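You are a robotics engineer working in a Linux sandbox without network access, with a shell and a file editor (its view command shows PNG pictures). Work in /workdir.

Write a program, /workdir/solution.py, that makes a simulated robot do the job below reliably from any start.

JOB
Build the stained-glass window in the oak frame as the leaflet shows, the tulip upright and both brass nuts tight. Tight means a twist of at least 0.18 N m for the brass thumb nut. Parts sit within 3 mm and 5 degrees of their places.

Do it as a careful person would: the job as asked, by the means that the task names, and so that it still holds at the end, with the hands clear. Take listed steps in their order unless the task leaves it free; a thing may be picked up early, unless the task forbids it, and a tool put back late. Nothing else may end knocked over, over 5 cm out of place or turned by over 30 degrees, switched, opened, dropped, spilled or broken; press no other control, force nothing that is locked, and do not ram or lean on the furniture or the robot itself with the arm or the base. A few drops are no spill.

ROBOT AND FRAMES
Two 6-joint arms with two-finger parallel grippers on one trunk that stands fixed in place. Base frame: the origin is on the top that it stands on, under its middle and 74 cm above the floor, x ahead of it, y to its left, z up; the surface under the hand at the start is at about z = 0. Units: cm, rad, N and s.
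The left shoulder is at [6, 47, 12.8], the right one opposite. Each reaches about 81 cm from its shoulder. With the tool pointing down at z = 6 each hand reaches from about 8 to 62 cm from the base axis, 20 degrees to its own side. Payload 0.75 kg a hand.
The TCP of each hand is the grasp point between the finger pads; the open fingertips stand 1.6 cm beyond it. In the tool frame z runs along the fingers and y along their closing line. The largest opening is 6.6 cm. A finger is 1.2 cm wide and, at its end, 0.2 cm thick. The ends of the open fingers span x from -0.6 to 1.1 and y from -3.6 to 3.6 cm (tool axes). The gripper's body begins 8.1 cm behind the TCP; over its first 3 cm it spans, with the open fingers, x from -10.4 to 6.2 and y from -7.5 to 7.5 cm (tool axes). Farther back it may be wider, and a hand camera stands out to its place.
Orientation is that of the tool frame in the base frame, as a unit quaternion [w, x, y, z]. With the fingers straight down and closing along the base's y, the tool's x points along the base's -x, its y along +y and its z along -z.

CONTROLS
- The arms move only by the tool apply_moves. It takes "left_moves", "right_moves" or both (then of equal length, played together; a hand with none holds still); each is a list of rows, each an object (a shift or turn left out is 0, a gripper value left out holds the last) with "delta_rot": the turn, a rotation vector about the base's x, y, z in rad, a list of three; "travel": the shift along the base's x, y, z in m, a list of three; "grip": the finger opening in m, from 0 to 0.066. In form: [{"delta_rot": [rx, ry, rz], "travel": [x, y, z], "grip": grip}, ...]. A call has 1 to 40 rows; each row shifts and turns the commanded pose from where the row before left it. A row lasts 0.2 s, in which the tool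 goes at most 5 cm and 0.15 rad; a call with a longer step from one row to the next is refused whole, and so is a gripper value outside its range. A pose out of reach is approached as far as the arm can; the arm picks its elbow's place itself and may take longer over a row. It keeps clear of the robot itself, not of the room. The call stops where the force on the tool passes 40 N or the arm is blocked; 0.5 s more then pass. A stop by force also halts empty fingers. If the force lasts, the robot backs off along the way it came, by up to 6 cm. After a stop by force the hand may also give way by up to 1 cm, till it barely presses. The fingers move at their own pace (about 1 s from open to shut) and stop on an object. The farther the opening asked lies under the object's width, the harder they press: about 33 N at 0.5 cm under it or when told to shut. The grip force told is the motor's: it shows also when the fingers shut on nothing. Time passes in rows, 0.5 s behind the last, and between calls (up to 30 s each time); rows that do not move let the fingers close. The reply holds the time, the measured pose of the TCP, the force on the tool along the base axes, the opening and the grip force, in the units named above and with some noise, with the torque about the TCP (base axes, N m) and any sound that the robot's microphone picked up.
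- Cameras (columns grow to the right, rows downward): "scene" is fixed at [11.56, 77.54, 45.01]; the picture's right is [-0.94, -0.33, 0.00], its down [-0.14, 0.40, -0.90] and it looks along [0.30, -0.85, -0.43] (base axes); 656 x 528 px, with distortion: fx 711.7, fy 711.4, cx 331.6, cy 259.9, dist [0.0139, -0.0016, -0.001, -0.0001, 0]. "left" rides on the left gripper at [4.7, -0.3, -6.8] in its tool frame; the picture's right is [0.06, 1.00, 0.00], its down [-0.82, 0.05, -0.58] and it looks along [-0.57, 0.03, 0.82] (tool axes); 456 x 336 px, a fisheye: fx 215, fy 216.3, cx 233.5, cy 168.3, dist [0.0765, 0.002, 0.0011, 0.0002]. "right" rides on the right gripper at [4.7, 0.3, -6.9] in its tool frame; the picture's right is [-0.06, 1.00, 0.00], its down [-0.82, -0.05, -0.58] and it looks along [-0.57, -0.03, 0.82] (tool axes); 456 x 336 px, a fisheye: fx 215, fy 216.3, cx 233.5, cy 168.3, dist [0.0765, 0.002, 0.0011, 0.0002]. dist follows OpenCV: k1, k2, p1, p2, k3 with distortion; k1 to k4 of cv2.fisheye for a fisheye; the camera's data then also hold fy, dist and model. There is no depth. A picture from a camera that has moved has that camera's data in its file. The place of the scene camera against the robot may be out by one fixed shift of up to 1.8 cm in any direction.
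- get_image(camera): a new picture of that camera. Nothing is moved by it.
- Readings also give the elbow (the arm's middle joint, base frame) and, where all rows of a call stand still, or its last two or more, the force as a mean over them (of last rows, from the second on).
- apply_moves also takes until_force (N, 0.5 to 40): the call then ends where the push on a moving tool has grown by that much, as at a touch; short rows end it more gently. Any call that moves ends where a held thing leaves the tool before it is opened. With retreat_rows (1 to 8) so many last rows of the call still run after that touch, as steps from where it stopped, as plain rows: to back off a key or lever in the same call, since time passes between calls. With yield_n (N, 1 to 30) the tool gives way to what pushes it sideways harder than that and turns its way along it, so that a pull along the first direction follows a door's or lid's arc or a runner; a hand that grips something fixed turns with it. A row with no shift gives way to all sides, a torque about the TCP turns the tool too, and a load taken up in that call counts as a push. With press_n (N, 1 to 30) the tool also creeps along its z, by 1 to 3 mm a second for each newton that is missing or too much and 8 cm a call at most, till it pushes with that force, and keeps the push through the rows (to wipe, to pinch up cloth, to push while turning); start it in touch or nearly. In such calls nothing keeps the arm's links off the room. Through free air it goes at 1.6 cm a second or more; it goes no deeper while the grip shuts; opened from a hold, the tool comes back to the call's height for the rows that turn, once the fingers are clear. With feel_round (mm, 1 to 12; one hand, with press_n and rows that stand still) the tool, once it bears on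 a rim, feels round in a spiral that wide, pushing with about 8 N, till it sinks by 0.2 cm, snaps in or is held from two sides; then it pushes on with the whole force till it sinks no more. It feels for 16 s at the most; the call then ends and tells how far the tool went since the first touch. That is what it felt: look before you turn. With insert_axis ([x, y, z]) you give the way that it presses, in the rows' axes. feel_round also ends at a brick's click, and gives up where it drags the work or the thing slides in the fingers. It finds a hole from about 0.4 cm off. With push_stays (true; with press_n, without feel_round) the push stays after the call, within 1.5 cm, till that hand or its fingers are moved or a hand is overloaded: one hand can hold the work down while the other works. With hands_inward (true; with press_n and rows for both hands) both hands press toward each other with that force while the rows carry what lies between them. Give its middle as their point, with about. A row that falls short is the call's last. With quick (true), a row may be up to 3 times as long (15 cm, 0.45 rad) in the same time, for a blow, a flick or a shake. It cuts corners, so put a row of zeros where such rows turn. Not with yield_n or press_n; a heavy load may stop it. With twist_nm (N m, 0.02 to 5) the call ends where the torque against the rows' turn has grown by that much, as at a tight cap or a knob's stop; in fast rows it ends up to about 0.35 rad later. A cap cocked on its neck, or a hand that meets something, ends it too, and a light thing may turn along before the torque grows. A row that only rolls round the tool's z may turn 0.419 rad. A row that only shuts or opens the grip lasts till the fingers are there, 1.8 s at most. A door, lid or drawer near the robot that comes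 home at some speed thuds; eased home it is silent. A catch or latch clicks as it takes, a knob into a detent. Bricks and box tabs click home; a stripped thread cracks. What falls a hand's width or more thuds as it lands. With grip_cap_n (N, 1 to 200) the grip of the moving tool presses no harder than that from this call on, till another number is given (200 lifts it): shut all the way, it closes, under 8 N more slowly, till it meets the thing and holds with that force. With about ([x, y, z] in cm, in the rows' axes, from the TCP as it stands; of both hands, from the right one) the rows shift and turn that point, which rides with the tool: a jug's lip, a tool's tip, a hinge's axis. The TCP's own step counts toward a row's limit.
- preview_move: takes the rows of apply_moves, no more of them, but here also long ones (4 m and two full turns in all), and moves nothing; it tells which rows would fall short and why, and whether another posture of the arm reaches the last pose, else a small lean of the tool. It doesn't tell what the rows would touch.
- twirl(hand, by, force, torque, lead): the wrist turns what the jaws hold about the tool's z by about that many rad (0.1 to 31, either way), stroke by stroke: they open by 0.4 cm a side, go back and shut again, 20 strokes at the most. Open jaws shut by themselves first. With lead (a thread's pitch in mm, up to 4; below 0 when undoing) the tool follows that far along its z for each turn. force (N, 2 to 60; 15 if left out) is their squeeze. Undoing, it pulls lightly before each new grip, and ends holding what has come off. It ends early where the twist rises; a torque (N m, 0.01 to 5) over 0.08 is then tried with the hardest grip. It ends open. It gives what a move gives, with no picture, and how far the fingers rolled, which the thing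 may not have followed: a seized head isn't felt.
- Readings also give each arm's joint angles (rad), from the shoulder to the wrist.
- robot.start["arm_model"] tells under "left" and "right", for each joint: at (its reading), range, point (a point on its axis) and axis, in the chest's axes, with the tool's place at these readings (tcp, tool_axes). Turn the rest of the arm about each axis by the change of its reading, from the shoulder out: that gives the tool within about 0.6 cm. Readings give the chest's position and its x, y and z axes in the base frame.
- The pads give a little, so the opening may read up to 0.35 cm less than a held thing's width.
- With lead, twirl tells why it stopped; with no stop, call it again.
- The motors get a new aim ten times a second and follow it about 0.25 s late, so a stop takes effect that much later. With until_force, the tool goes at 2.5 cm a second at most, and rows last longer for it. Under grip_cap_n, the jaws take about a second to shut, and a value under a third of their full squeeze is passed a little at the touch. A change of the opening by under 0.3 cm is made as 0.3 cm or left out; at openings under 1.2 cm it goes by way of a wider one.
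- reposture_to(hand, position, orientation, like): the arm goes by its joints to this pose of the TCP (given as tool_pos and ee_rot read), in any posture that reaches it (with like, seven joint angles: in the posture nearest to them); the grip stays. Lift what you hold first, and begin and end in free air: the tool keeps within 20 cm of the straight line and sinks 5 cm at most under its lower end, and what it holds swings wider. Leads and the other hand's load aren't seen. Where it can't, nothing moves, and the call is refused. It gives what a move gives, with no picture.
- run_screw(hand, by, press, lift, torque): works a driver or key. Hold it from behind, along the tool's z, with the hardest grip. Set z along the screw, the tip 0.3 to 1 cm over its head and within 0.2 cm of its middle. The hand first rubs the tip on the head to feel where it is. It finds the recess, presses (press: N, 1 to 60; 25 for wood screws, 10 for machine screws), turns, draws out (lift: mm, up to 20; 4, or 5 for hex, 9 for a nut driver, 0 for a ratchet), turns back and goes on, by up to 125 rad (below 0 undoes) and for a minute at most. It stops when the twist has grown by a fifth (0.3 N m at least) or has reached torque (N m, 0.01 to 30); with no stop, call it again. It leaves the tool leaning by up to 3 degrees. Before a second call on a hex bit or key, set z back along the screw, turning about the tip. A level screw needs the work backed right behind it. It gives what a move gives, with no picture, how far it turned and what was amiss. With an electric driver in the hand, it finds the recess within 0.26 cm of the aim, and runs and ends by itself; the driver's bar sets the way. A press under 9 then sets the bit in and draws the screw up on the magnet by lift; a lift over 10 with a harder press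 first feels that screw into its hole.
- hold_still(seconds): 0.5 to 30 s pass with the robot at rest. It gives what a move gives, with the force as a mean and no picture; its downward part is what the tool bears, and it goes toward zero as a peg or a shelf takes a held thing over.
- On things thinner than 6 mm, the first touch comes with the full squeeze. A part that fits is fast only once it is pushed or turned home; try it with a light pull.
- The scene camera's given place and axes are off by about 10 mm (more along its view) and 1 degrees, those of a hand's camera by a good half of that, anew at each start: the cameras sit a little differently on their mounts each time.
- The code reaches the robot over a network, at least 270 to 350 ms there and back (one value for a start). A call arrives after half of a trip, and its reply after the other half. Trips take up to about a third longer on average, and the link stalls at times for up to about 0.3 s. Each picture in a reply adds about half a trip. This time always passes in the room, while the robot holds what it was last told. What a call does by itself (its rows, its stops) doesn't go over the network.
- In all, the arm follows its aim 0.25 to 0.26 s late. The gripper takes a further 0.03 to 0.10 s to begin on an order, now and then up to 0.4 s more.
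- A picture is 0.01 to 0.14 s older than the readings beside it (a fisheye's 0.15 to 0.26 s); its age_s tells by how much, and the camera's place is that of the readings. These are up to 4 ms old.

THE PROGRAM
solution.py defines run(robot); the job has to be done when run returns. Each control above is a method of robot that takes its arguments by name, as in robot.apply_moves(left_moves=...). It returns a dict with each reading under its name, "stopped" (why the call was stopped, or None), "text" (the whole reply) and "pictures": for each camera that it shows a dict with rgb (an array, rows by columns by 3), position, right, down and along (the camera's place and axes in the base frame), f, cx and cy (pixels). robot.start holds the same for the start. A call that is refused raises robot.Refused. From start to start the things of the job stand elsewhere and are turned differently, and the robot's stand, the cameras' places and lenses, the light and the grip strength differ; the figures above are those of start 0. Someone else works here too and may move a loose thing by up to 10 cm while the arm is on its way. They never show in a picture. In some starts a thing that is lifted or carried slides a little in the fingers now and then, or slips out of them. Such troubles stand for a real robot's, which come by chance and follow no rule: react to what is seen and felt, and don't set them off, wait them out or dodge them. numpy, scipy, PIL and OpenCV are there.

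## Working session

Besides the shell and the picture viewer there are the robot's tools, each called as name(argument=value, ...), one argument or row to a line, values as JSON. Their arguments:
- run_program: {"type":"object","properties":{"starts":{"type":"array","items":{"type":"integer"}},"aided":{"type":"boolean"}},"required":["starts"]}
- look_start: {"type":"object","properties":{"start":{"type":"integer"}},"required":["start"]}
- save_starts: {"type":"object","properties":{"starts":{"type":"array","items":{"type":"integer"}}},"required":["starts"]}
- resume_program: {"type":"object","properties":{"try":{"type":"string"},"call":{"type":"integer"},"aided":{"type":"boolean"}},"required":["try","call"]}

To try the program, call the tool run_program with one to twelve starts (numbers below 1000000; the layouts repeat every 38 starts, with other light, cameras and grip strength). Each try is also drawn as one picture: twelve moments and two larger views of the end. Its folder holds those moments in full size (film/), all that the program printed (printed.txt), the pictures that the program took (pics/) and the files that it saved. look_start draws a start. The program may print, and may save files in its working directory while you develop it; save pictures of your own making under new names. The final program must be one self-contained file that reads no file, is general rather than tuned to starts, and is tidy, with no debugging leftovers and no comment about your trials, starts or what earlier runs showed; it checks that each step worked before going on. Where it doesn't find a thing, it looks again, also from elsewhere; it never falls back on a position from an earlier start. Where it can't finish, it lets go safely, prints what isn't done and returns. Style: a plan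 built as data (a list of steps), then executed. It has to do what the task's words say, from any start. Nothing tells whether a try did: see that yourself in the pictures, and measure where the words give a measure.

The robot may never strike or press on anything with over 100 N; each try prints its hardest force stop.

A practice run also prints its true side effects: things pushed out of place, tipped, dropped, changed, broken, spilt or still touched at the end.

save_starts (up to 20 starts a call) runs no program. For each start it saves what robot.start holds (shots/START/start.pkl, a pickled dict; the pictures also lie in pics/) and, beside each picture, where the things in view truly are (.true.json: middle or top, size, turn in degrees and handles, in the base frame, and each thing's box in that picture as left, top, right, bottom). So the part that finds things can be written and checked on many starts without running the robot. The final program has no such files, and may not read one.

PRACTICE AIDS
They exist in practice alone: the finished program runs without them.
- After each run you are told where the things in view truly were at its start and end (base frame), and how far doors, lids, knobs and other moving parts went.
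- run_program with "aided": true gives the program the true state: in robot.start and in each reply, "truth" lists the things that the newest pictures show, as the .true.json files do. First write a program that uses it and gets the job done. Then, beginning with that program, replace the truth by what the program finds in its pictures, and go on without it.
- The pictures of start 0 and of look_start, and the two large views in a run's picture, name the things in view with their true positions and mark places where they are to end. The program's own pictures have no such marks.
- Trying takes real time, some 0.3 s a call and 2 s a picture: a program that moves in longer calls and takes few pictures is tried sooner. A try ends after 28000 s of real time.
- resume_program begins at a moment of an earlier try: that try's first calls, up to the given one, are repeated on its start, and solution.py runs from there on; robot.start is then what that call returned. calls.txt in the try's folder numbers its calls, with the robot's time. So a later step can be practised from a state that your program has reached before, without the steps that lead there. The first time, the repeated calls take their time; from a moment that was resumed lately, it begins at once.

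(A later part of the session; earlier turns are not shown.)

```bash
cd /workdir; cat src/80_shift.py src/90_run.py; cat dev/h_6.py; cat dev/ck.py; ls dev; nproc; free -g
```

```text
# ---------------------------------------------------------------- bringing the frame within reach

SLIDE = 3.8


class Shifter:
    """Slides the frame a little, if the hands cannot get at all its places where it stands."""

    def __init__(self, world, driver, planner, hands, survey, fitting):
        self.world, self.driver, self.planner, self.hands = world, driver, planner, hands
        self.survey, self.fitting, self.frame = survey, fitting, survey.frame
        self.checked, self.goal = np.zeros(2), None

    def hardships(self, steps, place):
        """What each of the steps costs at the least, with the frame at that place."""
        before, costs = self.world.save(), []
        self.frame.place = place
        for step in steps:
            part = next(thing for thing in self.world.things if thing.name == step.part and not thing.built)
            costs.append(min(cost for arm in self.world.arms
                             for cost, _, _ in self.planner.placings(part, self.fitting.seat(step), arm, part.kind.grips)))
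            if step.action == 'stand':
                part.parent, part.place, part.built = self.frame, step.place, True
        self.world.restore(before)
        return np.array(costs)

    def best_drag(self, goal):
        """The pick of a post that is still off its goal, and the frame's pose once it is drawn there; or None."""
        place, obstacles, best = self.frame.world(), self.planner.surroundings(self.frame), (np.inf, None)
        for pick in (pick for arm in self.world.arms for pick in self.planner.picks(self.frame, place, arm)):
            post = np.sign(pick.tool[0, 3]) * POST_U * X
            way, along = carry(goal, post) - carry(place, post), post[0] * (carry(goal, post) - carry(place, -post))
            end = shift(*carry(goal, post)) @ turn(Z, np.arctan2(along[1], along[0])) @ shift(*-post)
            if norm(way) > 0.9 and pick.cost < best[0]:
                cost = pick.cost + path_costs(pick.arm, (end @ pick.tool)[None, None], obstacles, pick.opening, 0.03).max()
                best = min(best, (cost, (pick, end)), key=lambda entry: entry[0])
        return best[1]

    def drag(self, pick, end):
        """Takes a post low down and draws it over the table; the frame's other end trails."""
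        arm = pick.arm
        self.driver.park(arm.other)
        try:
            self.hands.reach(self.frame, pick)
            self.driver.grip(arm, 0.0)
            target = end @ invert(self.frame.world()) @ arm.world()
            self.driver.glide(arm, target, 0.4, touching=True)
            self.world.reset(self.frame, None, shift(*(arm.world() - target)[:2, 3]) @ end, FLAT)
        finally:
            self.frame.missing = True
            self.frame.failed_picks += (arm.world(),)
            self.driver.grip(arm, pick.opening)
            self.hands.back_off(arm)
        self.survey.search(self.frame)

    def better_place(self, steps):
        """The free place nearby at which the steps cost least."""
        others = self.world.room[1:] + self.world.shapes([self.frame] + self.fitting.built())
        places = np.array([shift(*carry(turn(Z, angle * DEG), SLIDE * X)) @ self.frame.world() for angle in range(0, 360, 30)])
        costs = [np.minimum(self.hardships(steps, place), 60).sum() for place in places]
        return places[np.argmin(costs - 5 * shape_clearance(FRAME.shape, places, others, 3.0))]

    def ensure_reach(self, steps):
        place = self.frame.world()
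        if any(arm.load for arm in self.world.arms) or norm(place[:2, 3] - self.checked) < 1:
            return
        if self.goal is None and np.isinf(self.hardships(steps, place)).any():
            self.goal = self.better_place(steps)
        for _ in range(0 if self.goal is None else 4):
            drag = self.best_drag(self.goal)
            if drag is None:
                break
            self.drag(*drag)
        self.checked, self.goal = self.frame.world()[:2, 3].copy(), None


# ---------------------------------------------------------------- the plan

# A step names what is done with which part, and the part's place in the frame.
Step = namedtuple('Step', 'action part place')
COLUMN, STRIP_LEVEL = 2 * SOCKET_U, BASE_TOP + PANE_HEIGHT + HEART / 2
PLAN = [
    Step('stand', 'long strip', shift(-SOCKET_U, 0, SOCKET_FLOOR)),
    Step('stand', 'long strip', shift(SOCKET_U, 0, SOCKET_FLOOR)),
    Step('slide', 'blue pane', shift(-COLUMN, 0, BASE_TOP)),
    Step('slide', 'leaf pane', shift(0, 0, BASE_TOP)),
    Step('slide', 'blue pane', shift(COLUMN, 0, BASE_TOP)),
    Step('slide', 'short strip', shift(-COLUMN, 0, STRIP_LEVEL)),
    Step('slide', 'short strip', shift(0, 0, STRIP_LEVEL)),
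    Step('slide', 'short strip', shift(COLUMN, 0, STRIP_LEVEL)),
    Step('slide', 'amber pane', shift(-COLUMN, 0, STRIP_LEVEL + HEART / 2)),
    Step('slide', 'tulip pane', shift(0, 0, STRIP_LEVEL + HEART / 2)),
    Step('slide', 'amber pane', shift(COLUMN, 0, STRIP_LEVEL + HEART / 2)),
    Step('cap', 'top rail', shift(0, 0, POST_TOP)),
    Step('screw', 'brass nut', shift(-STUD_U, 0, POST_TOP + RAIL_HEIGHT)),
    Step('screw', 'brass nut', shift(STUD_U, 0, POST_TOP + RAIL_HEIGHT)),
]
ATTEMPTS = 10


class Builder:
    """Carries out the steps of the plan."""

    def __init__(self, robot):
        self.robot, self.world = robot, World(robot.start)
        self.driver = Driver(robot, self.world)
        self.eyes = Eyes(robot, self.world, self.driver)
        self.planner = Planner(self.world)
        self.hands = Hands(self.world, self.driver, self.eyes)
        self.survey = Survey(self.world, self.driver, self.eyes)
        self.frame = self.survey.frame
        self.fitting = Fitting(self.world, self.driver, self.eyes, self.planner, self.hands, self.frame)
        self.shifter = Shifter(self.world, self.driver, self.planner, self.hands, self.survey, self.fitting)

    def parts_for(self, step):
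        """The parts that can serve for a step; the one in a hand or in the frame, if there is one, comes alone."""
        parts = [thing for thing in self.world.things if thing.name == step.part and not thing.built]
        for thing in [self.frame] + parts:
            if thing.missing:
                self.survey.search(thing)
        if not any(part.known() for part in parts):
            self.survey.search(parts[0])
        begun = [part for part in parts if part.parent is self.frame or isinstance(part.parent, Arm)]
        return begun or [part for part in parts if part.known()]

    def fetch(self, step, parts):
        """Brings one of the parts into a hand that can seat it, by way of the other hand or the table if need be."""
        seat, part = self.fitting.seat(step), parts[0]
        outlook = self.planner.outlook(part, seat)
        for _ in range(8):
            if not isinstance(part.parent, Arm):
                part, pick = self.planner.choose(parts, outlook)
                if pick is None:
                    for thing in parts:
                        thing.missing = True
                    raise Trouble(f'no hand can bring the {step.part} to its place')
                self.hands.take(part, pick)
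            arm, held, parts = part.parent, self.hands.held_grip(part.parent), [part]
            own = self.planner.placings(part, seat, arm, [held])[0][0]
            pick, meeting = self.planner.takeover(part, arm, held, outlook, own)
            place = self.planner.stopover(part, arm, held, outlook, pick.cost if pick else own)
            if place is not None:
                self.hands.put_down(arm, place)
            elif pick:
                self.hands.hand_over(part, pick, meeting)
            else:
                return part
        raise Trouble(f'the {step.part} does not come into a hand that can seat it')

    def attempt(self, step):
        parts = self.parts_for(step)
        part = parts[0]
        self.shifter.ensure_reach(PLAN[len(self.fitting.built()):])
        on_stud = step.action == 'screw' and part.parent is self.frame
        if not on_stud:
            part = self.fetch(step, parts)
            self.fitting.insert(step, part)
        if step.action == 'screw':
            self.fitting.screw(step, part)
        part.built = True

    def carry_out(self, step):
        for remaining in reversed(range(ATTEMPTS)):
            try:
                return self.attempt(step)
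            except Trouble as trouble:
                if not remaining:
                    raise
                print(f'Trying again, as {trouble}.')

    def clear_hands(self):
        """Lays down whatever is still held, and takes the arms out of the way."""
        for arm in self.world.arms:
            for place in self.planner.resting_places(arm.load, arm, self.hands.held_grip(arm))[:3] if arm.load else ():
                with contextlib.suppress(Trouble):
                    if arm.load:
                        self.hands.put_down(arm, place)
        for arm in self.world.arms:
            with contextlib.suppress(Trouble):
                self.driver.park(arm)


def run(robot):
    builder, done = Builder(robot), 0
    try:
        builder.survey.run(robot.start)
        for step in PLAN:
            builder.carry_out(step)
            done += 1
        print('The window is built and both nuts are tight.')
    except Trouble as trouble:
        print(f'Stopped, as {trouble}. Not done: ' + ', '.join(f'{step.action} the {step.part}' for step in PLAN[done:]))
    finally:
        builder.clear_hands()
plain_run=run
def wrap(o,name,before=None,after=None):
    f=getattr(o,name)
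    def g(*a,**k):
        if before: before(*a)
        r=f(*a,**k)
        if after: after(r,*a)
        return r
    setattr(o,name,g)
def run(robot):
    robot=Recorder(robot)
    if robot.start.get('time',9)==0: B=Builder(robot);S=Spy(B);k0=None
    else: B,S,k0=resume(robot);k0=k0[0] if isinstance(k0,tuple) else k0
    D,H,F,E,W=B.driver,B.hands,B.fitting,B.eyes,B.world;cur={};N=lambda:robot.n+getattr(B,'n0',0);seen=[];troubles=[];lean=lambda a:round(np.arccos(-a.world()[2,2])/DEG)
    def truths(v,*a):
        for t in robot.pic.get('truth') or []:
            c=np.array(t['centre']);same=[o for o in seen if o['name']==t['name']]
            held=[a.load for a in W.arms if a.load and norm(a.load.middle()-c)<4 and a.load.name.split()[0] in t['name']]
            if held: log('    held-err',N(),held[0].middle()-c,'tilt',t['tilt'],round(np.arccos(min(1,abs(held[0].world()[2,2])))/DEG));continue
            if t['name']=='oak frame' and B.frame.found: cur['fe']=B.frame.world()[:2,3]-c[:2]
            if not any(norm(c-o['centre'])<.25 and abs(o['tilt']-t['tilt'])<3 and abs(o['yaw']-t['yaw'])<2 for o in same):
                if S.on and 'nut' not in t['name'] or S.on and c[2]<20: log('    TRUTH',N(),t['name'],c,t['yaw'],t['tilt'])
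                seen.append(t)
    wrap(E,'snap',after=truths)
    def moved(r,arm,*a):
        if 'sp' in cur and arm.load: m=F.miss(*cur['sp']);log('    at',N(),m[:,0].mean(),m[:,1],'z',m[:,2],'F',force(B,arm))
    wrap(D,'follow',after=moved)
    wrap(H,'reach',lambda t,p:log('  reach',N(),t.name,t.middle(),p.arm.side,'w',p.grip.width,'open',p.opening,'cost',p.cost,'askew',twist_of(invert(p.grip.tool)@p.tool)[3:]/DEG,'misses',len(t.failed_picks)))
    wrap(H,'shut_on',after=lambda r,t,p:log('  shut',N(),p.arm.opening,'lean',lean(p.arm),twist_of(p.arm.grip.tool@t.place)*[1,1,1,57,57,57]))
    wrap(H,'check_hold',after=lambda r,a:log('  hold',N(),a.opening,twist_of(a.load.place@a.grip.tool)*[1,1,1,57,57,57]))
    wrap(H,'hand_over',lambda *a:log(' HANDOVER',N()));wrap(H,'put_down',lambda *a:log(' PUTDOWN',N(),a[1][:3,3]))
    wrap(B.survey,'search',lambda t:log(' SEARCH',N(),t.name,t.middle()),lambda r,t:log(' found',N(),t.middle(),t.world()[2,:3]))
    wrap(F,'insert',lambda s,p:(cur.pop('sp',0),dump(B,(cur['k'],'held'))))
    wrap(F,'bring_over',after=lambda r,s,p:(log(' over',N(),'release',r,'lean',lean(p.parent),'frame-err',cur.get('fe')),cur.update(sp=(s,p))))
    wrap(E,'go_to_see',after=lambda r,a,p,*x:S.on and log('  see',N(),a.side,r,norm(a.camera.world()[:3,3]-np.mean(p,0)),unit(a.camera.world()[:3,3]-np.mean(p,0))@B.frame.world()[:3,:3]))
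    wrap(F,'next_aim',after=lambda r,s,p,t:log('   aim',len(t),r))
    wrap(E,'slide_of',after=lambda r,*a:r and log('   SLIDE',r))
    def timeout(*a):
        if robot.last['time']>globals().get('CAP',3000): raise TimeoutError
    wrap(E,'snap',timeout)
    wrap(F,'feel_stud',after=lambda r,*a:log('  stud',r))
    wrap(F,'locate',lambda *a:cur.pop('sp',0),lambda r,s,p,h:log(' located',N(),twist_of(invert(s.place)@p.place)*[1,1,1,57,57,57]))
    wrap(E,'try_out',after=lambda r,t,par,pl,*a:S.on and log('   try',t.name[:5],pl[:3,3],'%.2f'%r[0]))
    wrap(F,'screw',lambda *a:dump(B,(cur['k'],'screw')))
    wrap(F,'stroke',after=lambda r,s,p,h,*a:log('  stroke',N(),p.arm.side,'lean',lean(p.arm),'h',h,'turned',r[0]/DEG,r[1],'asked',a[0]/DEG,cur.get('w'),[(t['foot_top_z'][0],t['yaw']) for t in robot.pic.get('truth') or [] if 'nut' in t['name'] and t['centre'][2]>20]))
    wrap(D,'grip',lambda a,o:cur.update(w=[] if o==0 else cur.get('w',[])+[a.opening,(D.stop or '')[40:70]]),lambda r,a,o:o==0 and cur.update(w=[a.opening,robot.last.get(a.side+'_grip_force')]))
    wrap(B.shifter,'drag',lambda p,e:log(' DRAG',N(),B.frame.world()[:2,3],p.tool[:3,3],e[:2,3]),lambda r,*a:log(' dragged',N(),B.frame.world()[:2,3],B.frame.world()[:2,0]))
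    at=B.attempt
    def attempt(step):
        try: at(step)
        except Trouble as e: cur.pop('sp',0);log('TROUBLE',N(),e);troubles.append(f'{cur["k"]}@{N()}:{e}');dump(B,(cur['k'],'trouble'));raise
    B.attempt=attempt
    global print
    pr,print=print,lambda *a:None
    k=k0 or 0;cur['k']=-1
    try:
        if k0 is None: B.survey.run(robot.start);log('survey',[t.name for t in W.things if not t.known()])
        S.on=True
        for k in range(k0 or 0,LAST if 'LAST' in globals() else 14):
            cur['k']=k;log('STEP',k,PLAN[k].part);dump(B,k);B.carry_out(PLAN[k])
        k+=1
    except Trouble as e: log('GIVE UP',e)
    except TimeoutError: log('TIMEOUT');troubles.insert(0,'TIMEOUT')
    except Exception:
        import traceback;log(traceback.format_exc());troubles.append('CRASH '+traceback.format_exc()[-300:])
    B.clear_hands();S.flush();log('END',k,troubles);pr('done',k,'t=%.0f cpu=%.0f'%(robot.last['time'],time.process_time()),[t[:60] for t in troubles[:8]])
import os
def log(*a):
    with open('log.txt','a') as f: f.write(' '.join(str(np.round(x,2) if isinstance(x,(np.ndarray,float,np.floating)) else x) for x in a)+'\n')
np.set_printoptions(precision=2,suppress=True,linewidth=200)
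def dump(B,tag):
    """checkpoint for resume_program"""
    W=B.world;P=W.parts();ix={id(p):i for i,p in enumerate(P)}
    enc=lambda v:('#',ix[id(v)]) if isinstance(v,Body) else ('g',tuple(v)) if isinstance(v,Grip) else ('v',v)
    d=dict(cov=W.covariance,parts=[{k:enc(v) for k,v in vars(p).items() if k!='kind'} for p in P],room=(W.room[1][0].bounds[1,1],W.room[2][0].bounds[0,0],W.room[3][0].bounds[0,1]),start=getattr(B,'start0',None) or B.robot.start,tag=tag)
    pickle.dump(d,open(f'ck_{B.robot.n+getattr(B,"n0",0)}.pkl','wb'));log('CK',B.robot.n+getattr(B,'n0',0),tag,'t=%.0f cpu=%.0f'%(B.robot.last['time'],time.process_time()))
def load(robot,path):
    d=pickle.load(open(path,'rb'));st=robot.start;robot.start=d['start'];B=Builder(robot);robot.start=st;B.start0=d['start'];B.n0=int(path.split('ck_')[1][:-4])
    W=B.world;P=W.parts();W.covariance=d['cov'];W.room=room_shapes(*d['room'])
    for p,vs in zip(P,d['parts']): vars(p).update({k:P[v] if t=='#' else Grip(*v) if t=='g' else v for k,(t,v) in vs.items()})
    return B,d['tag']
class Spy:
    """logs fits and saves overlays"""
    def __init__(s,B):
        s.B=B;E=B.eyes;m=E.measure;s.n=0;s.view=None;s.txt='';s.on=False;sn=E.snap
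        def measure(view,thing,*a,**k):
            r=m(view,thing,*a,**k)
            if view is s.view and len(s.txt)<90: s.txt+=' %s%.2f'%(thing.name[:2],r.quality)
            return r
        def snap(arm,*a):
            s.flush();s.view=sn(arm,*a);s.txt='';s.call=B.robot.n+getattr(B,'n0',0);s.state=None;return s.view
        E.measure=measure;E.snap=snap;pl=B.driver.play
        def play(*a,**k):
            s.flush();r=pl(*a,**k)
            if not r: log('  STOP',B.robot.n+getattr(B,'n0',0),B.driver.stop,extra(B.robot.last)[:200])
            t=B.robot.last['text']
            if 'hear' in t or 'sound' in t or 'thud' in t or 'click' in t or 'crack' in t: log('  SOUND',[l for l in t.split('\n') if any(w in l for w in('hear','sound','thud','click','crack'))])
            return r
        B.driver.play=play
    def flush(s):
        v=s.view;s.view=None
        if v is None or not s.on: return
        s.B.eyes.aim(v);items=s.B.world.shapes();pts=[]
        for k,(sh,p) in enumerate(items):
            if norm(carry(p,sh.middle)-v.pose[:3,3])<45: pts.append(Outline(v,sh,p,[i for i in items if i[1] is not p],gap=3).projected(p)[0])
        os.makedirs('ov',exist_ok=True);pickle.dump((cv2.imencode('.png',v.rgb)[1],pts,f'{s.call}{v.arm.side[0]}'+s.txt),open(f'ov/{s.call}.pkl','wb'));log('  pic',s.call,v.arm.side[0],s.txt)
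def truth_of(B,name,near):
    r=B.robot.r.get_image(camera='scene');B.robot.n+=1;c=[t for t in r.get('truth',[]) if name in t['name']]
    return c and (lambda t:(t['centre'],t['yaw'],t['tilt'],t['foot_top_z']))(min(c,key=lambda t:norm(np.array(t['centre'])-near)))
def extra(r):
    return ' | '.join(l for l in r['text'].split('\n') if not l.startswith(('time','left_','right_','chest')) and 'allow a turn' not in l)
def force(B,arm): return np.array(B.robot.last.get(arm.side+'_mean force',B.robot.last[arm.side+'_ft_force']))
def resume(robot):
    B,tag=load(robot,'/workdir/runs/'+open('/workdir/dev/resume.txt').read().strip());S=Spy(B);S.on=True;return B,S,tag
__pycache__
b1.py
b2.py
b3.py
b4.py
build.py
bundle.py
cal1.py
carve.py
carve2.py
ck.py
col.py
core.py
crop.py
d1.py
d10.py
d11.py
d12.py
d2.py
d3.py
d4.py
d5.py
d6.py
d7.py
d8.py
d9.py
ex.py
f1.py
f2.py
fake.py
fk.py
fr1.py
fr2.py
fr3.py
fr4.py
h_1.py
h_2.py
h_3.py
h_4.py
h_5.py
h_6.py
h_m.py
h_s.py
h_survey.py
hard.py
id1.py
id2.py
id3.py
id4.py
id5.py
ins.py
insall.sh
insr.py
insv.py
insz.py
lay.py
lay2.py
lay3.py
lg.py
mont.py
obs.py
ov.py
passes.pkl
pv.py
rec.py
reg.py
reg2.py
replay.py
resume.txt
sheet.py
sl.py
sld.py
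sm.py
sub.py
surv.py
t.py
top.py
tq.py
tr.py
tx.py
vis0.py
walls.py
worlds
xl.py
zoom.py
2
               total        used        free      shared  buff/cache   available
Mem:               3           0           3           0           0           3
Swap:              0           0           0
```

```bash
cd /workdir; cat dev/ins.py; cat dev/core.py; cat dev/rec.py; cat dev/ov.py; cat dev/sm.py; sed -n 280,292p src/30_vision.py; ls runs; df -h /workdir
```

```text
"""ins.py tag runglob [steps]: replays recorded insertions through the present estimator; prints the estimated miss at the real entry"""
from core import *
from replay import records,unpack
import re
exec(open('/workdir/dev/ck.py').read())
log=lambda *a:None
class R0:
    n=0
    def __init__(s,st): s.start=st
def events(run):
    L=open(f'/workdir/runs/{run}/log.txt').read().split('\n');out=[];cur=None
    for l in L:
        m=re.match(r"CK (\d+) \((\d+), 'held'\)",l)
        if m: cur=dict(ck=int(m[1]),k=int(m[2]),ats=[],stud=None)
        elif cur and l.startswith('    at '):
            z=[float(x) for x in re.search(r'z \[(.*?)\]',l)[1].split()];cur['ats'].append((int(l.split()[1]),np.mean(z)))
        elif cur and l.startswith('TROUBLE'): cur['fail']=True;out.append(cur);cur=None
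        elif cur and l.startswith(' located'): out.append(cur);cur=None
    return out
def replay(run,R,e,verbose=False,show=None):
    B,_=load(R0(None),f'/workdir/runs/{run}/ck_{e["ck"]}.pkl');W,F,E,D=B.world,B.fitting,B.eyes,B.driver
    step=PLAN[e['k']];arm=[a for a in W.arms if a.load][0];part=arm.load;seat=F.seat(step)
    for t in F.built():
        if t.kind is LONG: W.reset(t,B.frame,shift(np.sign(t.place[0,3])*SOCKET_U,0,SOCKET_FLOOR),STANDING if 'STANDING' in globals() else spread(.03,.03,.02,.05,.05,1.5))
    lim=seat.entry-(0.3 if part.kind is NUT else 1.0 +.3*(part.kind is SHORT))
    end=next((c for c,z in e['ats'] if z<lim and all(z2<seat.entry for c2,z2 in e['ats'] if c2>c)),None) if not e.get('fail') else e['ats'][-1][0] if e['ats'] else None
    if end is None: return
    A={a.side:a for a in W.arms};i=e['ck']+1;first=True;obs=0;errs=[]
    while i<=end:
        n,k,r=R[i]
        if n=='get_image':
            if first:
                first=False;tw=min(part.kind.twins,key=lambda t:norm(twist_of(invert(seat.place)@part.world()@t)[3:]));W.relabel(part,tw)
            pics=[]
            while R[i][0]=='get_image': pics.append(R[i]);i+=1
            q=list(pics);obs+=len(pics)>1
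            class Rob:
                def get_image(s,camera): p=q.pop(0);assert p[1]['camera']==camera;return {'pictures':{camera:unpack(p[2]['pictures'][camera])}}
            E.robot=Rob();V=[];sn=E.snap
            E.snap=lambda a:(V.append(sn(a)),V[-1])[1]
            try: F.watch(part) if len(pics)>1 else F.see_frame([B.hands.check_hold(arm)])
            except Trouble as t: print('  trouble',t)
            E.snap=sn
            T=[t for t in pics[-1][2].get('truth') or [] if part.name.split()[0] in t['name'] and norm(part.middle()-t['centre'])<5]
            if T: errs.append(T[0]['tilt']-np.arccos(abs(part.world()[2,2]))/DEG if T[0]['tilt']<90 else 180-T[0]['tilt']-np.arccos(abs(part.world()[2,2]))/DEG)
            if verbose: print('  ',i,F.miss(step,part).ravel(),twist_of(invert(seat.place)@part.world())[3:]/DEG,T and T[0]['tilt'],part.middle()-(T[0]['centre'] if T else 0))
            if show is not None: show+=[draw(E.aim(v),W.shapes(),s=2,txt=str(i)) for v in V]
        else: D.take(r);i+=1
    return F.miss(step,part),obs,errs,part.kind.name
if __name__=='__main__':
    rows=[]
    for d in sorted(sum((glob.glob('/workdir/runs/'+g+'*') for g in sys.argv[2].split(',')),[])):
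        run=os.path.basename(d);R=records(run)
        for e in events(run):
            if len(sys.argv)>3 and str(e['k']) not in sys.argv[3].split(','): continue
            if e.get('fail') or len(e['ats'])>130: continue
            o=replay(run,R,e)
            if o: rows.append((run,e['k'],len(e['ats']),*o))
    pickle.dump(rows,open(f'/workdir/tmp/ins_{sys.argv[1]}.pkl','wb'))
"""loads the src modules into one namespace, plus drawing helpers"""
import glob,pickle,time,sys,os
os.environ.setdefault('OPENBLAS_NUM_THREADS','1')
for _f in sorted(glob.glob('/workdir/src/*.py')): exec(compile(open(_f).read(),_f,'exec'))
np.set_printoptions(precision=2,suppress=True,linewidth=200)
def rq(r,h):
    j=r[h+'_joint angles']; s=-1 if h=='left' else 1
    return np.array([s*j[0],j[1],j[3],s*j[4],j[5],s*j[6]])
def rpose(r,h):
    w,x,y,z=r[h+'_ee_rot']; return pose(Rotation.from_quat([x,y,z,w]).as_matrix(),r[h+'_tool_pos'])
def draw(view,items,others=(),s=2,txt='',crop=None):
    im=cv2.resize(np.ascontiguousarray(view.rgb[:,:,::-1]),None,fx=s,fy=s,interpolation=cv2.INTER_CUBIC)
    cols=[(255,0,255),(255,255,0),(0,0,255),(0,255,255),(255,0,0),(0,255,0)]
    for k,(sh,pl) in enumerate(items):
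        rp=view.robot_parts;view.robot_parts=[p for p in rp if p[1] is not pl]
        o=Outline(view,sh,pl,[i for i in list(items)+list(others) if i[1] is not pl],gap=6/s);view.robot_parts=rp
        for u in o.projected(pl)[0]: cv2.circle(im,tuple(np.round(((u+.5)*s-.5)*8).astype(int).tolist()),6 if s<4 else 9,cols[k%6],-1,cv2.LINE_AA,3)
    if crop is not None:
        x,y,w,h=crop;x=int(np.clip(x-w/2,0,456-w));y=int(np.clip(y-h/2,0,336-h));im=im[y*s:(y+h)*s,x*s:(x+w)*s].copy()
    cv2.putText(im,txt,(5,18),0,.55,(0,0,0),4);cv2.putText(im,txt,(5,18),0,.55,(255,255,255),1);return im
def sheet(ims,n,f='/workdir/tmp/s.png'):
    ims=list(ims)
    while len(ims)%n: ims.append(ims[0]*0)
    cv2.imwrite(f,np.vstack([np.hstack(ims[i:i+n]) for i in range(0,len(ims),n)]))
import pickle,time
class Recorder:
    """logs calls (pictures as png) to rec.pkl"""
    def __init__(s,robot):
        s.r=robot;s.start=robot.start;s.Refused=robot.Refused;s.f=open('rec.pkl','wb');s.n=0;s.last=robot.start;s.put('start',{},robot.start);s.pics=0;s.pic={}
    def put(s,name,k,r):
        r=dict(r)
        if r.get('pictures'): r['pictures']={c:{**p,'rgb':cv2.imencode('.png',p['rgb'])[1]} for c,p in r['pictures'].items() if c!='scene' or name!='start'}
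        pickle.dump((name,k,r),s.f);s.f.flush()
    def __getattr__(s,name):
        def call(**k):
            r=getattr(s.r,name)(**k);s.n+=1;s.put(name,k,r)
            if name=='get_image': s.pics+=1;s.pic=r
            elif name!='preview_move': s.last=r
            return r
        return call
"""ov.py run ncol scale call[:x,y,w,h] ... -> tmp/s.png (negative scale: no overlay)"""
import sys,pickle,cv2,numpy as np,glob
run,n,s=sys.argv[1],int(sys.argv[2]),float(sys.argv[3]);ims=[];plain=s<0;s=abs(s)
cols=[(255,0,255),(255,255,0),(0,0,255),(0,255,255),(255,0,0),(0,255,0)]
for a in sys.argv[4:]:
    c,*crop=a.split(':');png,pts,txt=pickle.load(open(f'/workdir/runs/{run}/ov/{c}.pkl','rb'))
    im=cv2.resize(cv2.imdecode(png,1)[:,:,::-1],None,fx=s,fy=s,interpolation=cv2.INTER_CUBIC)
    for k,P in enumerate([] if plain else pts):
        for u in P: cv2.circle(im,tuple(np.round(((u+.5)*s-.5)*8).astype(int).tolist()),5 if s<2 else 7,cols[k%6],-1,cv2.LINE_AA,3)
    if crop:
        x,y,w,h=map(int,crop[0].split(','));x=int(np.clip(x-w/2,0,456-w));y=int(np.clip(y-h/2,0,336-h));im=im[int(y*s):int(y*s)+int(h*s),int(x*s):int(x*s)+int(w*s)].copy()
    cv2.putText(im,txt,(3,14),0,.45,(0,0,0),3);cv2.putText(im,txt,(3,14),0,.45,(255,255,255),1);ims.append(im)
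while len(ims)%n: ims.append(ims[0]*0)
cv2.imwrite('/workdir/tmp/s.png',np.vstack([np.hstack(ims[i:i+n]) for i in range(0,len(ims),n)]))
"""sm.py run... : per step summary of a log"""
import sys,re,glob
for d in sys.argv[1:]:
  for dd in sorted(glob.glob('/workdir/runs/'+d+'*')):
    L=open(dd+'/log.txt').read().split('\nSTEP ')[1:];out=[]
    for s in L:
        k=s.split()[0];ck=re.findall(r'CK (\d+) .* t=(\d+)',s);n=len(re.findall(r'\n    at ',s));h=s.count('HANDOVER');tr=s.count('TROUBLE')
        w='!'*len(re.findall('watch False',s))
        out.append(f"{k}:{n}"+'h'*h+'p'*s.count('PUTDOWN')+'T'*tr+w+'S'*s.count('SOUND'))
    print(dd[-8:],' '.join(out))
        if reach < 1.2:
            break
    return twist


def fit(views, shape, expected, covariance, others, wanted=None):
    """Fits a shape to pictures, from its expected pose and the covariance of that (in its own frame)."""
    place, covariance = expected, covariance + LEAST_DOUBT
    outlines = outlines_of(views, shape, place, others, wanted)
    for share in (1.0, 0.2):
        if not outlines:
            break
        slopes = np.concatenate([outline.slopes(place) for outline in outlines])
002_start1
004_start0
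005_start0
006_start0
006_start38
007_start0
007_start1
007_start10
007_start11
007_start13
007_start2
007_start3
007_start4
007_start5
007_start6
007_start7
007_start8
008_start0
008_start10
008_start13
008_start20
008_start27
008_start38
009_start0
009_start114
009_start38
009_start76
010_start39
010_start43
010_start47
010_start50
010_start52
010_start58
010_start59
010_start63
010_start66
010_start69
011_start0
011_start2
011_start3
011_start8
012_start0
013_start3
014_start0
014_start10
014_start17
014_start2
014_start29
014_start30
015_start0
016_start0
017_start11
017_start13
017_start15
017_start16
017_start18
017_start19
017_start22
017_start4
017_start6
017_start7
018_start23
018_start24
018_start26
018_start27
018_start32
018_start33
018_start34
018_start35
018_start36
018_start37
020_start380
020_start383
020_start384
020_start386
020_start389
020_start392
020_start393
020_start399
020_start401
020_start406
020_start411
020_start413
021_start420
021_start422
021_start423
021_start425
021_start429
021_start432
021_start440
021_start443
021_start445
021_start446
021_start447
021_start455
Filesystem      Size  Used Avail Use% Mounted on
/dev/vda        252G  8.9G   73G  11% /
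```

```bash
cd /workdir; python3 dev/sm.py 021; ls runs/021_start420 | head -30; cat runs/021_start420/printed.txt | head; tail -3 runs/021_start420/log.txt; for d in runs/021*; do echo $d; grep -c . $d/log.txt; grep "^CK" $d/log.txt | tail -1; done
```

```text
start420 0:24 1:9 2:24 3:17 4:11 5:74 6:9 7:20hT 8:9 9:8 10:8 11:7 12:29 13:28
start422 0:10 1:25 2:25h 3:17hh 4:0TTTTTTTTTT
start423 0:8 1:143hTT 2:8h 3:8 4:9 5:8 6:18 7:21TT 8:22 9:8 10:12 11:9 12:6 13:7
start425 0:22 1:31 2:16 3:10hhh 4:36hS 5:87T 6:8h 7:46 8:7 9:8 10:10h 11:9 12:7TT 13:6
start429 0:30 1:28 2:8 3:13 4:10 5:29p 6:44 7:7 8:9 9:13 10:9 11:18 12:8pp 13:10
start432 0:31T 1:0TTTTTTTTTT
start440 0:8 1:23 2:9h 3:11h 4:18h 5:34 6:54TT 7:43pTT 8:11h 9:7 10:0TTTTTTTTTT
start443 0:17 1:12 2:9h 3:71h 4:32hS 5:6 6:9TT 7:5pT 8:78pTTTTTTTTTT
start445 0:17 1:5 2:8h 3:8h 4:9h 5:64h 6:7h 7:34 8:10h 9:11h 10:7h 11:14 12:16 13:0TTTTTTTTTT
start446 0:103T 1:8 2:8 3:10 4:10 5:6 6:26TT 7:9h 8:7 9:13 10:8 11:8 12:10 13:7
start447 0:8 1:11 2:17 3:21 4:21T 5:7 6:7T 7:8h 8:14 9:8 10:15 11:6 12:14 13:8
start455 0:79 1:187hTT 2:43h 3:7hS 4:18 5:6 6:6T 7:0TTTTTTTTTT
calls.txt
ck_104.pkl
ck_116.pkl
ck_158.pkl
ck_170.pkl
ck_198.pkl
ck_210.pkl
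ck_233.pkl
ck_246.pkl
ck_25.pkl
ck_341.pkl
ck_35.pkl
ck_353.pkl
ck_374.pkl
ck_383.pkl
ck_412.pkl
ck_447.pkl
ck_458.pkl
ck_477.pkl
ck_488.pkl
ck_506.pkl
ck_517.pkl
ck_535.pkl
ck_547.pkl
ck_567.pkl
ck_578.pkl
ck_621.pkl
ck_73.pkl
ck_793.pkl
ck_803.pkl
done 14 t=2552 cpu=132 ['7@383:the short strip is not seen where it was']
 located 952 [-0.08  0.03  0.09 -0.01 -0.7  -0.02]
  pic 952 r  oa0.74 lo0.91 lo0.93 to0.82
END 14 ['7@383:the short strip is not seen where it was']
runs/021_start420
950
CK 845 (13, 'screw') t=2228 cpu=127
runs/021_start422
567
CK 426 (4, 'trouble') t=1168 cpu=104
runs/021_start423
997
CK 845 (13, 'screw') t=2338 cpu=151
runs/021_start425
1183
CK 991 (13, 'screw') t=2566 cpu=147
runs/021_start429
857
CK 754 (13, 'screw') t=1912 cpu=110
runs/021_start432
232
CK 151 (1, 'trouble') t=402 cpu=66
runs/021_start440
841
CK 693 (10, 'trouble') t=1883 cpu=161
runs/021_start443
928
CK 678 (8, 'trouble') t=1856 cpu=152
runs/021_start445
1070
CK 883 (13, 'trouble') t=2506 cpu=178
runs/021_start446
880
CK 705 (13, 'screw') t=1915 cpu=131
runs/021_start447
746
CK 637 (13, 'screw') t=1687 cpu=121
runs/021_start455
1032
CK 758 (7, 'trouble') t=1995 cpu=122
```

View /workdir/start0/pics/000_scene.png

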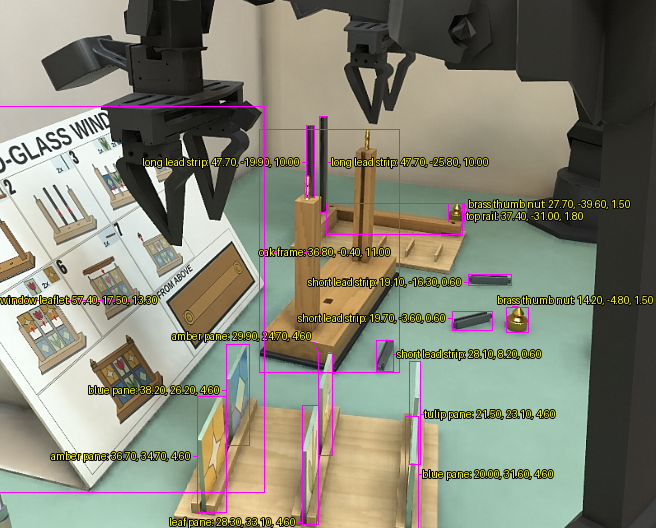

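```bash
cd /workdir; for d in runs/021*; do echo $d $(cat $d/printed.txt | head -c 300); done; grep -l "slipped out" runs/*/log.txt; for f in $(grep -l "slipped out" runs/0[12]*/log.txt); do echo == $f; grep -m1 -B9 -A6 "TROUBLE.*slipped out" $f | cut -c1-220; done; cat dev/sld.py
```

```text
runs/021_start420 done 14 t=2552 cpu=132 ['7@383:the short strip is not seen where it was']
runs/021_start422 done 4 t=1176 cpu=104 ['4@253:the blue pane has slipped out of the fingers', '4@267:the fingers missed the blue pane', '4@271:no hand can bring the blue pane to its place', '4@324:no hand can bring the blue pane to its place', '4@329:no hand can bring the blue pane to its place', '4@362:the blue pan
runs/021_start423 done 14 t=2445 cpu=154 ['1@108:the long strip jams', '1@240:the long strip does not go in', '7@473:the short strip is not seen where it was', '7@484:the short strip is not seen where it was']
runs/021_start425 done 13 t=3010 cpu=155 ['TIMEOUT', '5@453:the short strip does not go in', '12@848:the fingers missed the nut', '12@897:the fingers missed the nut']
runs/021_start429 done 14 t=2208 cpu=115 []
runs/021_start432 done 1 t=412 cpu=66 ['0@84:the long strip is not seen in its place', '1@113:no hand can bring the long strip to its place', '1@119:no hand can bring the long strip to its place', '1@123:no hand can bring the long strip to its place', '1@127:no hand can bring the long strip to its place', '1@131:no h
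runs/021_start440 done 10 t=1892 cpu=162 ['6@407:the short strip is not seen where it was', '6@445:the short strip jams', '7@540:the short strip jams', '7@582:the short strip jams', '10@681:the right arm is stopped on its way', '10@681:the right arm finds no way', '10@681:the right arm finds no way', '10@681:the righ
runs/021_start443 done 8 t=1894 cpu=153 ['6@420:the short strip is not seen where it was', '6@430:the short strip is not seen where it was', '7@464:no hand can bring the short strip to its place', '8@545:the amber pane jams', '8@560:the amber pane jams', '8@573:the amber pane jams', '8@587:the amber pane jams', '8@60
runs/021_start445 done 13 t=2522 cpu=178 ['13@765:the brass nut has slipped out of the fingers', '13@777:the brass nut is not seen where it was', '13@790:the brass nut is not seen where it was', '13@802:the brass nut is not seen where it was', '13@814:the brass nut is not seen where it was', '13@833:the fingers misse
runs/021_start446 done 14 t=2186 cpu=135 ['0@155:the long strip does not go in', '6@340:the fingers do not get round the short strip', '6@379:the short strip jams']
runs/021_start447 done 14 t=1972 cpu=124 ['4@206:the blue pane jams', '6@268:the short strip is not seen where it was']
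runs/021_start455 done 7 t=1999 cpu=122 ['1@337:the long strip does not go in', '1@448:the long strip does not go in', '6@688:the short strip is not seen where it was', '7@719:no hand can bring the short strip to its place', '7@726:no hand can bring the short strip to its place', '7@730:no hand can bring the short st
runs/020_start384/log.txt
runs/021_start422/log.txt
runs/021_start445/log.txt
== runs/020_start384/log.txt
  pic 286 l  oa0.75 lo0.73 lo0.63 bl0.59 bl0.59 bl0.35 bl0.23 bl0.32 bl0.26 bl0.14 bl0.12 bl0.11 bl0.14
  reach 287 short strip [ 46.42 -11.49   0.55] right w 0.9 open 2.9 cost 2.9 askew [0. 0. 0.] misses 0
  pic 291 r  sh0.53 sh0.63
  pic 293 r  sh0.67 sh0.67
  shut 295 0.82 lean 10 [ 0.07  0.    0.14 -0.   -0.21 -0.  ]
    held-err 297 [-0.15 -0.36 -0.03] tilt 1 1
  hold 297 0.82 [-0.08 -0.   -0.13  0.86 -0.21  0.44]
CK 297 (5, 'held') t=787 cpu=42
  pic 297 r  sh0.73
TROUBLE 299 the short strip has slipped out of the fingers
CK 299 (5, 'trouble') t=793 cpu=42
 SEARCH 299 short strip [45.9  -8.58 16.26]
    TRUTH 302 short lead strip [45.6 -7.6  0.5] 137.0 90
    TRUTH 302 crank [29.2 47.5  3. ] 0.0 0
  pic 302 r 
   try oak f [32.92 -3.55  0.01] 0.64
== runs/021_start422/log.txt
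   try leaf  [0.   0.   7.56] 0.12
 located 242 [-0.   -0.    0.03  0.47 -0.45 -0.05]
STEP 4 blue pane
CK 242 4 t=644 cpu=49
  pic 242 r  oa0.50 oa0.52 lo0.73 lo0.73 le0.64 le0.63 le0.10
  reach 243 blue pane [40.35 19.4   4.6 ] left w 0.4 open 2.4 cost 9.09 askew [0. 0. 0.] misses 0
  pic 247 l  pa0.79 bl0.59
  pic 249 l  pa0.74 bl0.54
  shut 251 0.32 lean 20 [-0.03 -0.   -0.05  0.    0.01 -0.  ]
TROUBLE 253 the blue pane has slipped out of the fingers
CK 253 (4, 'trouble') t=672 cpu=51
 SEARCH 253 blue pane [40.39 19.52  7.48]
  see 255 left True 26.6 [-0.01 -0.03  1.  ]
    TRUTH 256 blue pane [40.5 20.9  4.6] -81.0 0
    TRUTH 256 window leaflet [56.8 29.8 13.3] -90.0 0
  pic 256 l 
== runs/021_start445/log.txt
  reach 752 brass nut [  6.44 -13.58   1.54] right w 2.56 open 4.6 cost 3.47 askew [0. 0. 0.] misses 0
  pic 752 r  oa0.55 oa0.53 lo0.58 lo0.61 to0.82 br0.71 br0.68
  pic 757 r  br0.68 br0.62
  pic 759 r  br0.51 br0.56
  shut 761 2.5 lean 52 [ 0.07  0.    0.08 -0.   -0.27  0.  ]
    held-err 763 [-0.26  0.2  -0.22] tilt 0 1
  hold 763 2.5 [-0.14  0.03 -0.2  -0.1   2.38  0.47]
CK 763 (13, 'held') t=2144 cpu=138
  pic 763 r  br0.55 br0.57
TROUBLE 765 the brass nut has slipped out of the fingers
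CK 765 (13, 'trouble') t=2150 cpu=138
 SEARCH 765 brass nut [  7.06 -13.42   7.36]
  see 768 right True 26.52 [0.13 0.02 0.99]
    TRUTH 769 brass thumb nut [ 6.5 -9.4  1. ] 62.0 119
  pic 769 r 
  see 770 right True 27.17 [ 0.11 -0.01  0.99]
import re,glob,sys,numpy as np
for d in sorted(glob.glob('/workdir/runs/'+sys.argv[1]+'_start*')):
    L=open(d+'/log.txt').read().split('\n');step='';prev=False
    for i,l in enumerate(L):
        if l.startswith('STEP'): step=l
        m=re.match(r'    held-err (\d+) \[(.*?)\] tilt (\d+) (\d+)',l)
        if m:
            e=np.array(m[2].split(),float);t=int(m[3]);t=min(t,180-t);bad=abs(e[2])>0.55 or np.hypot(*e[:2])>1.3 or abs(t-int(m[4]))>4
            if bad and not prev:
                nx=[x.strip()[:75] for x in L[i+1:i+4] if x.startswith(('  hold','  pic'))]
                print(d[-3:],step[5:],m[1],e,t,m[4],nx)
            prev=bad
        if 'slipped' in l and l.startswith('TROUBLE'): print(d[-3:],step,l)
```

```bash
cd /workdir; cat dev/lg.py; python3 dev/lg.py 2>&1 | tail -50; grep -A60 "STEP 13" runs/021_start429/log.txt | grep -v "   try\|  pic\|   at" | cut -c1-200 | head -20;  grep "stroke" runs/021_start429/log.txt | cut -c1-200 | tail -24
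```

```text
from ins import *
for d in sorted(glob.glob('/workdir/runs/02[01]_start*')):
    run=os.path.basename(d);L=open(d+'/log.txt').read().split('\n')
    for i,l in enumerate(L):
        m=re.match(r"CK (\d+) \(([01]), 'held'\)",l)
        if not m: continue
        dd=pickle.load(open(f'{d}/ck_{m[1]}.pkl','rb'))
        arm=[p for p in dd['parts'] if p.get('load',('v',None))[1] is not None][0];part=dd['parts'][arm['load'][1]]
        T=invert(part['place'][1]);pad=carry(T,PAD);z=pad[2] if T[2,2]<0.2 else LONG_LENGTH-pad[2]
        j=next(j for j in range(i+1,len(L)) if L[j].startswith((' located','TROUBLE','END')))
        seg=L[i:j];ov=[s for s in seg if s.startswith(' over')]
        print(run,m[2],arm['side'][1],'z %.1f'%z,'w',arm['grip'][1][1],'lean',ov and ov[0].split()[5],'ats',sum(s.startswith('    at') for s in seg),'aims',sum(s.startswith('   aim') for s in seg),[s.split()[1] for s in seg if 'SLIDE' in s],L[j][:40] if 'TROUBLE' in L[j] else '')
020_start384 0 right z 17.2 w 1.2 lean True ats 27 aims 0 [] 
020_start384 1 right z 17.3 w 0.9 lean True ats 55 aims 0 [] 
020_start386 0 right z 9.1 w 1.2 lean True ats 24 aims 0 [] 
020_start386 1 right z 9.2 w 1.2 lean True ats 22 aims 0 [] 
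020_start389 0 right z 12.1 w 1.2 lean True ats 6 aims 0 [] 
020_start389 1 right z 9.2 w 1.2 lean True ats 5 aims 0 [] 
020_start392 0 right z 9.2 w 1.2 lean True ats 85 aims 0 [] 
020_start392 1 right z 9.3 w 1.2 lean True ats 32 aims 0 [] 
020_start393 0 right z 9.2 w 1.2 lean True ats 13 aims 0 [] 
020_start393 1 right z 9.2 w 1.2 lean True ats 9 aims 0 [] 
020_start399 0 right z 9.1 w 1.2 lean True ats 6 aims 0 [] 
020_start399 1 right z 9.3 w 1.2 lean True ats 15 aims 0 [] 
020_start401 0 right z 9.2 w 1.2 lean True ats 146 aims 0 [] TROUBLE 330 the long strip does not go i
020_start401 0 right z 9.5 w 1.2 lean True ats 14 aims 0 [] 
020_start401 1 right z 9.3 w 1.2 lean True ats 27 aims 0 [] 
020_start406 0 right z 9.2 w 1.2 lean True ats 15 aims 0 [] 
020_start406 1 right z 17.3 w 0.9 lean True ats 29 aims 0 [] 
020_start411 0 right z 9.2 w 1.2 lean True ats 12 aims 0 [] 
020_start411 1 right z 9.1 w 1.2 lean True ats 21 aims 0 [] 
020_start413 0 right z 9.0 w 1.2 lean True ats 5 aims 0 [] 
020_start413 1 right z 9.1 w 1.2 lean True ats 36 aims 0 [] 
021_start420 0 right z 9.2 w 1.2 lean 50 ats 24 aims 5 [] 
021_start420 1 right z 9.1 w 1.2 lean 51 ats 9 aims 2 [] 
021_start422 0 right z 17.4 w 1.2 lean 1 ats 10 aims 2 [] 
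021_start422 1 right z 17.3 w 0.9 lean 15 ats 25 aims 5 [] 
021_start423 0 right z 9.2 w 1.2 lean 51 ats 8 aims 2 [] 
021_start423 1 right z 17.3 w 0.9 lean 31 ats 28 aims 5 ['1.0', '-1.25'] TROUBLE 108 the long strip jams
021_start423 1 right z 18.6 w 0.9 lean 48 ats 109 aims 20 ['1.5', '-1.25', '1.5'] TROUBLE 240 the long strip does not go i
021_start423 1 left z 9.1 w 1.2 lean 51 ats 6 aims 1 [] 
021_start425 0 right z 9.3 w 1.2 lean 70 ats 22 aims 5 [] 
021_start425 1 right z 9.1 w 1.2 lean 70 ats 31 aims 7 [] 
021_start429 0 right z 9.2 w 1.2 lean 50 ats 30 aims 6 [] 
021_start429 1 right z 9.2 w 1.2 lean 50 ats 28 aims 6 [] 
021_start432 0 right z 15.1 w 1.2 lean 71 ats 26 aims 5 ['0.25', '0.5', '1.0'] TROUBLE 84 the long strip is not seen in
021_start432 0 right z 17.4 w 1.2 lean 14 ats 5 aims 1 [] 
021_start440 0 right z 9.2 w 1.2 lean 50 ats 8 aims 2 [] 
021_start440 1 right z 9.4 w 1.2 lean 50 ats 23 aims 5 [] 
021_start443 0 right z 10.5 w 1.2 lean 51 ats 17 aims 3 ['1.0'] 
021_start443 1 right z 9.9 w 1.2 lean 50 ats 12 aims 2 [] 
021_start445 0 right z 9.4 w 1.2 lean 51 ats 17 aims 4 [] 
021_start445 1 right z 9.1 w 1.2 lean 49 ats 5 aims 1 ['-1.25'] 
021_start446 0 right z 17.3 w 1.2 lean 0 ats 98 aims 20 ['4.0', '-3.5'] TROUBLE 155 the long strip does not go i
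021_start446 0 right z 17.2 w 1.2 lean 7 ats 5 aims 1 [] 
021_start446 1 right z 17.6 w 0.9 lean 15 ats 8 aims 1 ['1.0'] 
021_start447 0 right z 9.2 w 1.2 lean 50 ats 8 aims 1 [] 
021_start447 1 right z 9.0 w 1.2 lean 50 ats 11 aims 2 [] 
021_start455 0 right z 17.2 w 1.2 lean 30 ats 79 aims 19 [] 
021_start455 1 right z 17.4 w 0.9 lean 45 ats 91 aims 20 ['3.5', '-3.5', '3.5', '-3.0'] TROUBLE 337 the long strip does not go i
021_start455 1 right z 17.3 w 0.9 lean 60 ats 90 aims 20 [] TROUBLE 448 the long strip does not go i
021_start455 1 left z 9.2 w 1.2 lean 50 ats 6 aims 1 [] 
STEP 13 brass nut
CK 722 13 t=1839 cpu=107
  reach 723 brass nut [ 32.33 -11.69   1.55] right w 2.56 open 4.6 cost 3.47 askew [0. 0. 0.] misses 0
  shut 731 2.51 lean 9 [-0.1  -0.    0.   -0.   -0.14  0.  ]
    held-err 733 [0.45 0.41 0.27] tilt 0 1
  hold 733 2.51 [-0.04 -0.01  0.12 -0.42  0.11  0.1 ]
CK 733 (13, 'held') t=1864 cpu=108
 over 734 release 0.0 lean 10 frame-err [0.09 0.4 ]
  see 736 left True 20.14 [-0.14 -0.97  0.21]
    held-err 737 [0.1  0.42 0.28] tilt 1 1
  hold 737 2.51 [  0.08   0.31   0.15   7.07  -0.17 -44.15]
    held-err 738 [0.11 0.42 0.26] tilt 1 1
    held-err 740 [0.07 0.39 0.1 ] tilt 1 0
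  hold 740 2.51 [  0.07   0.31   0.18   7.04  -0.   -44.17]
    held-err 741 [0.09 0.36 0.12] tilt 1 0
  stud 1.32
   aim 0 [0. 0.]
 located 754 [-0.    0.05  0.73  0.26 -0.19  0.17]
CK 754 (13, 'screw') t=1912 cpu=110
  reach 755 brass nut [23.15  1.44 22.9 ] left w 2.56 open 3.6 cost 0.0 askew [0. 0. 0.] misses 0
  stroke 702 left lean 50 h 0.38 turned 39.86 True asked 40.0 [2.46, 21.7, 2.46, ''] [(21.0, -7.0)]
  stroke 706 left lean 50 h 0.38 turned 39.97 True asked 40.0 [2.49, 21.8, 2.48, ''] [(21.0, -7.0)]
  stroke 711 left lean 50 h 0.37 turned 39.86 True asked 40.0 [2.51, 22.0, 2.51, ''] [(21.0, -131.0)]
  stroke 715 left lean 50 h 0.37 turned 40.06 True asked 40.0 [2.51, 22.5, 2.51, ''] [(21.0, -131.0)]
  stroke 719 left lean 50 h 0.37 turned 39.69 True asked 40.0 [2.48, 22.4, 2.48, ''] [(21.0, -131.0)]
  stroke 767 left lean 1 h 0.6 turned 179.82 True asked 180.0 [2.51, 21.5, 2.51, ''] [(20.9, 108.0), (21.3, 47.0)]
  stroke 771 left lean 0 h 0.59 turned 39.52 True asked 40.0 [2.51, 22.3, 2.51, ''] [(20.9, 108.0), (21.3, 47.0)]
  stroke 776 left lean 0 h 0.58 turned 39.63 True asked 40.0 [2.51, 21.8, 2.51, ''] [(20.9, 108.0), (21.2, -172.0)]
  stroke 780 left lean 0 h 0.58 turned 39.44 True asked 40.0 [2.48, 22.4, 2.48, ''] [(20.9, 108.0), (21.2, -172.0)]
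  stroke 784 left lean 0 h 0.58 turned 39.64 False asked 40.0 [2.41, 22.6, 2.35, ''] [(20.9, 108.0), (21.2, -172.0)]
  stroke 789 left lean 0 h 0.56 turned 39.7 False asked 40.0 [2.35, 21.7, 2.35, ''] [(20.9, 108.0), (21.2, 77.0)]
  stroke 793 left lean 0 h 0.55 turned 39.49 False asked 40.0 [2.35, 21.9, 2.35, ''] [(20.9, 108.0), (21.2, 77.0)]
  stroke 797 left lean 0 h 0.54 turned 180.02 False asked 180.0 [2.39, 21.4, 2.35, ''] [(20.9, 108.0), (21.2, 77.0)]
  stroke 802 left lean 0 h 0.49 turned 179.57 False asked 180.0 [2.34, 22.0, 2.34, ''] [(20.9, 108.0), (21.1, 163.0)]
  stroke 806 left lean 0 h 0.44 turned 179.66 False asked 180.0 [2.35, 21.7, 2.35, ''] [(20.9, 108.0), (21.1, 163.0)]
  stroke 810 left lean 0 h 0.39 turned 179.82 False asked 180.0 [2.35, 22.3, 2.35, ''] [(20.9, 108.0), (21.1, 163.0)]
  stroke 815 left lean 0 h 0.34 turned 179.79 False asked 180.0 [2.35, 21.6, 2.35, ''] [(20.9, 108.0), (21.0, -16.0)]
  stroke 819 left lean 0 h 0.29 turned 179.89 False asked 180.0 [2.35, 21.9, 2.35, ''] [(20.9, 108.0), (21.0, -16.0)]
  stroke 823 left lean 0 h 0.24 turned 179.72 False asked 180.0 [2.35, 21.6, 2.34, ''] [(20.9, 108.0), (21.0, -16.0)]
  stroke 828 left lean 0 h 0.19 turned 179.54 False asked 180.0 [2.35, 21.9, 2.35, ''] [(20.9, 108.0), (20.8, 164.0)]
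  stroke 832 left lean 0 h 0.14 turned 179.46 False asked 180.0 [2.34, 21.8, 2.34, ''] [(20.9, 108.0), (20.8, 164.0)]
  stroke 836 left lean 1 h 0.09 turned 148.39 True asked 180.0 [2.35, 21.7, 2.37, 'e grew by the amount asked; th'] [(20.9, 108.0), (20.8, 164.0)]
  stroke 841 left lean 1 h 0.08 turned 18.96 True asked 40.0 [2.49, 22.0, 2.35, ' grew by the amount asked; the'] [(20.9, 108.0), (20.7, 15.0)]
  stroke 845 left lean 0 h 0.08 turned 19.96 True asked 40.0 [2.51, 22.4, 2.37, ' grew by the amount asked; the'] [(20.9, 108.0), (20.7, 15.0)]
```

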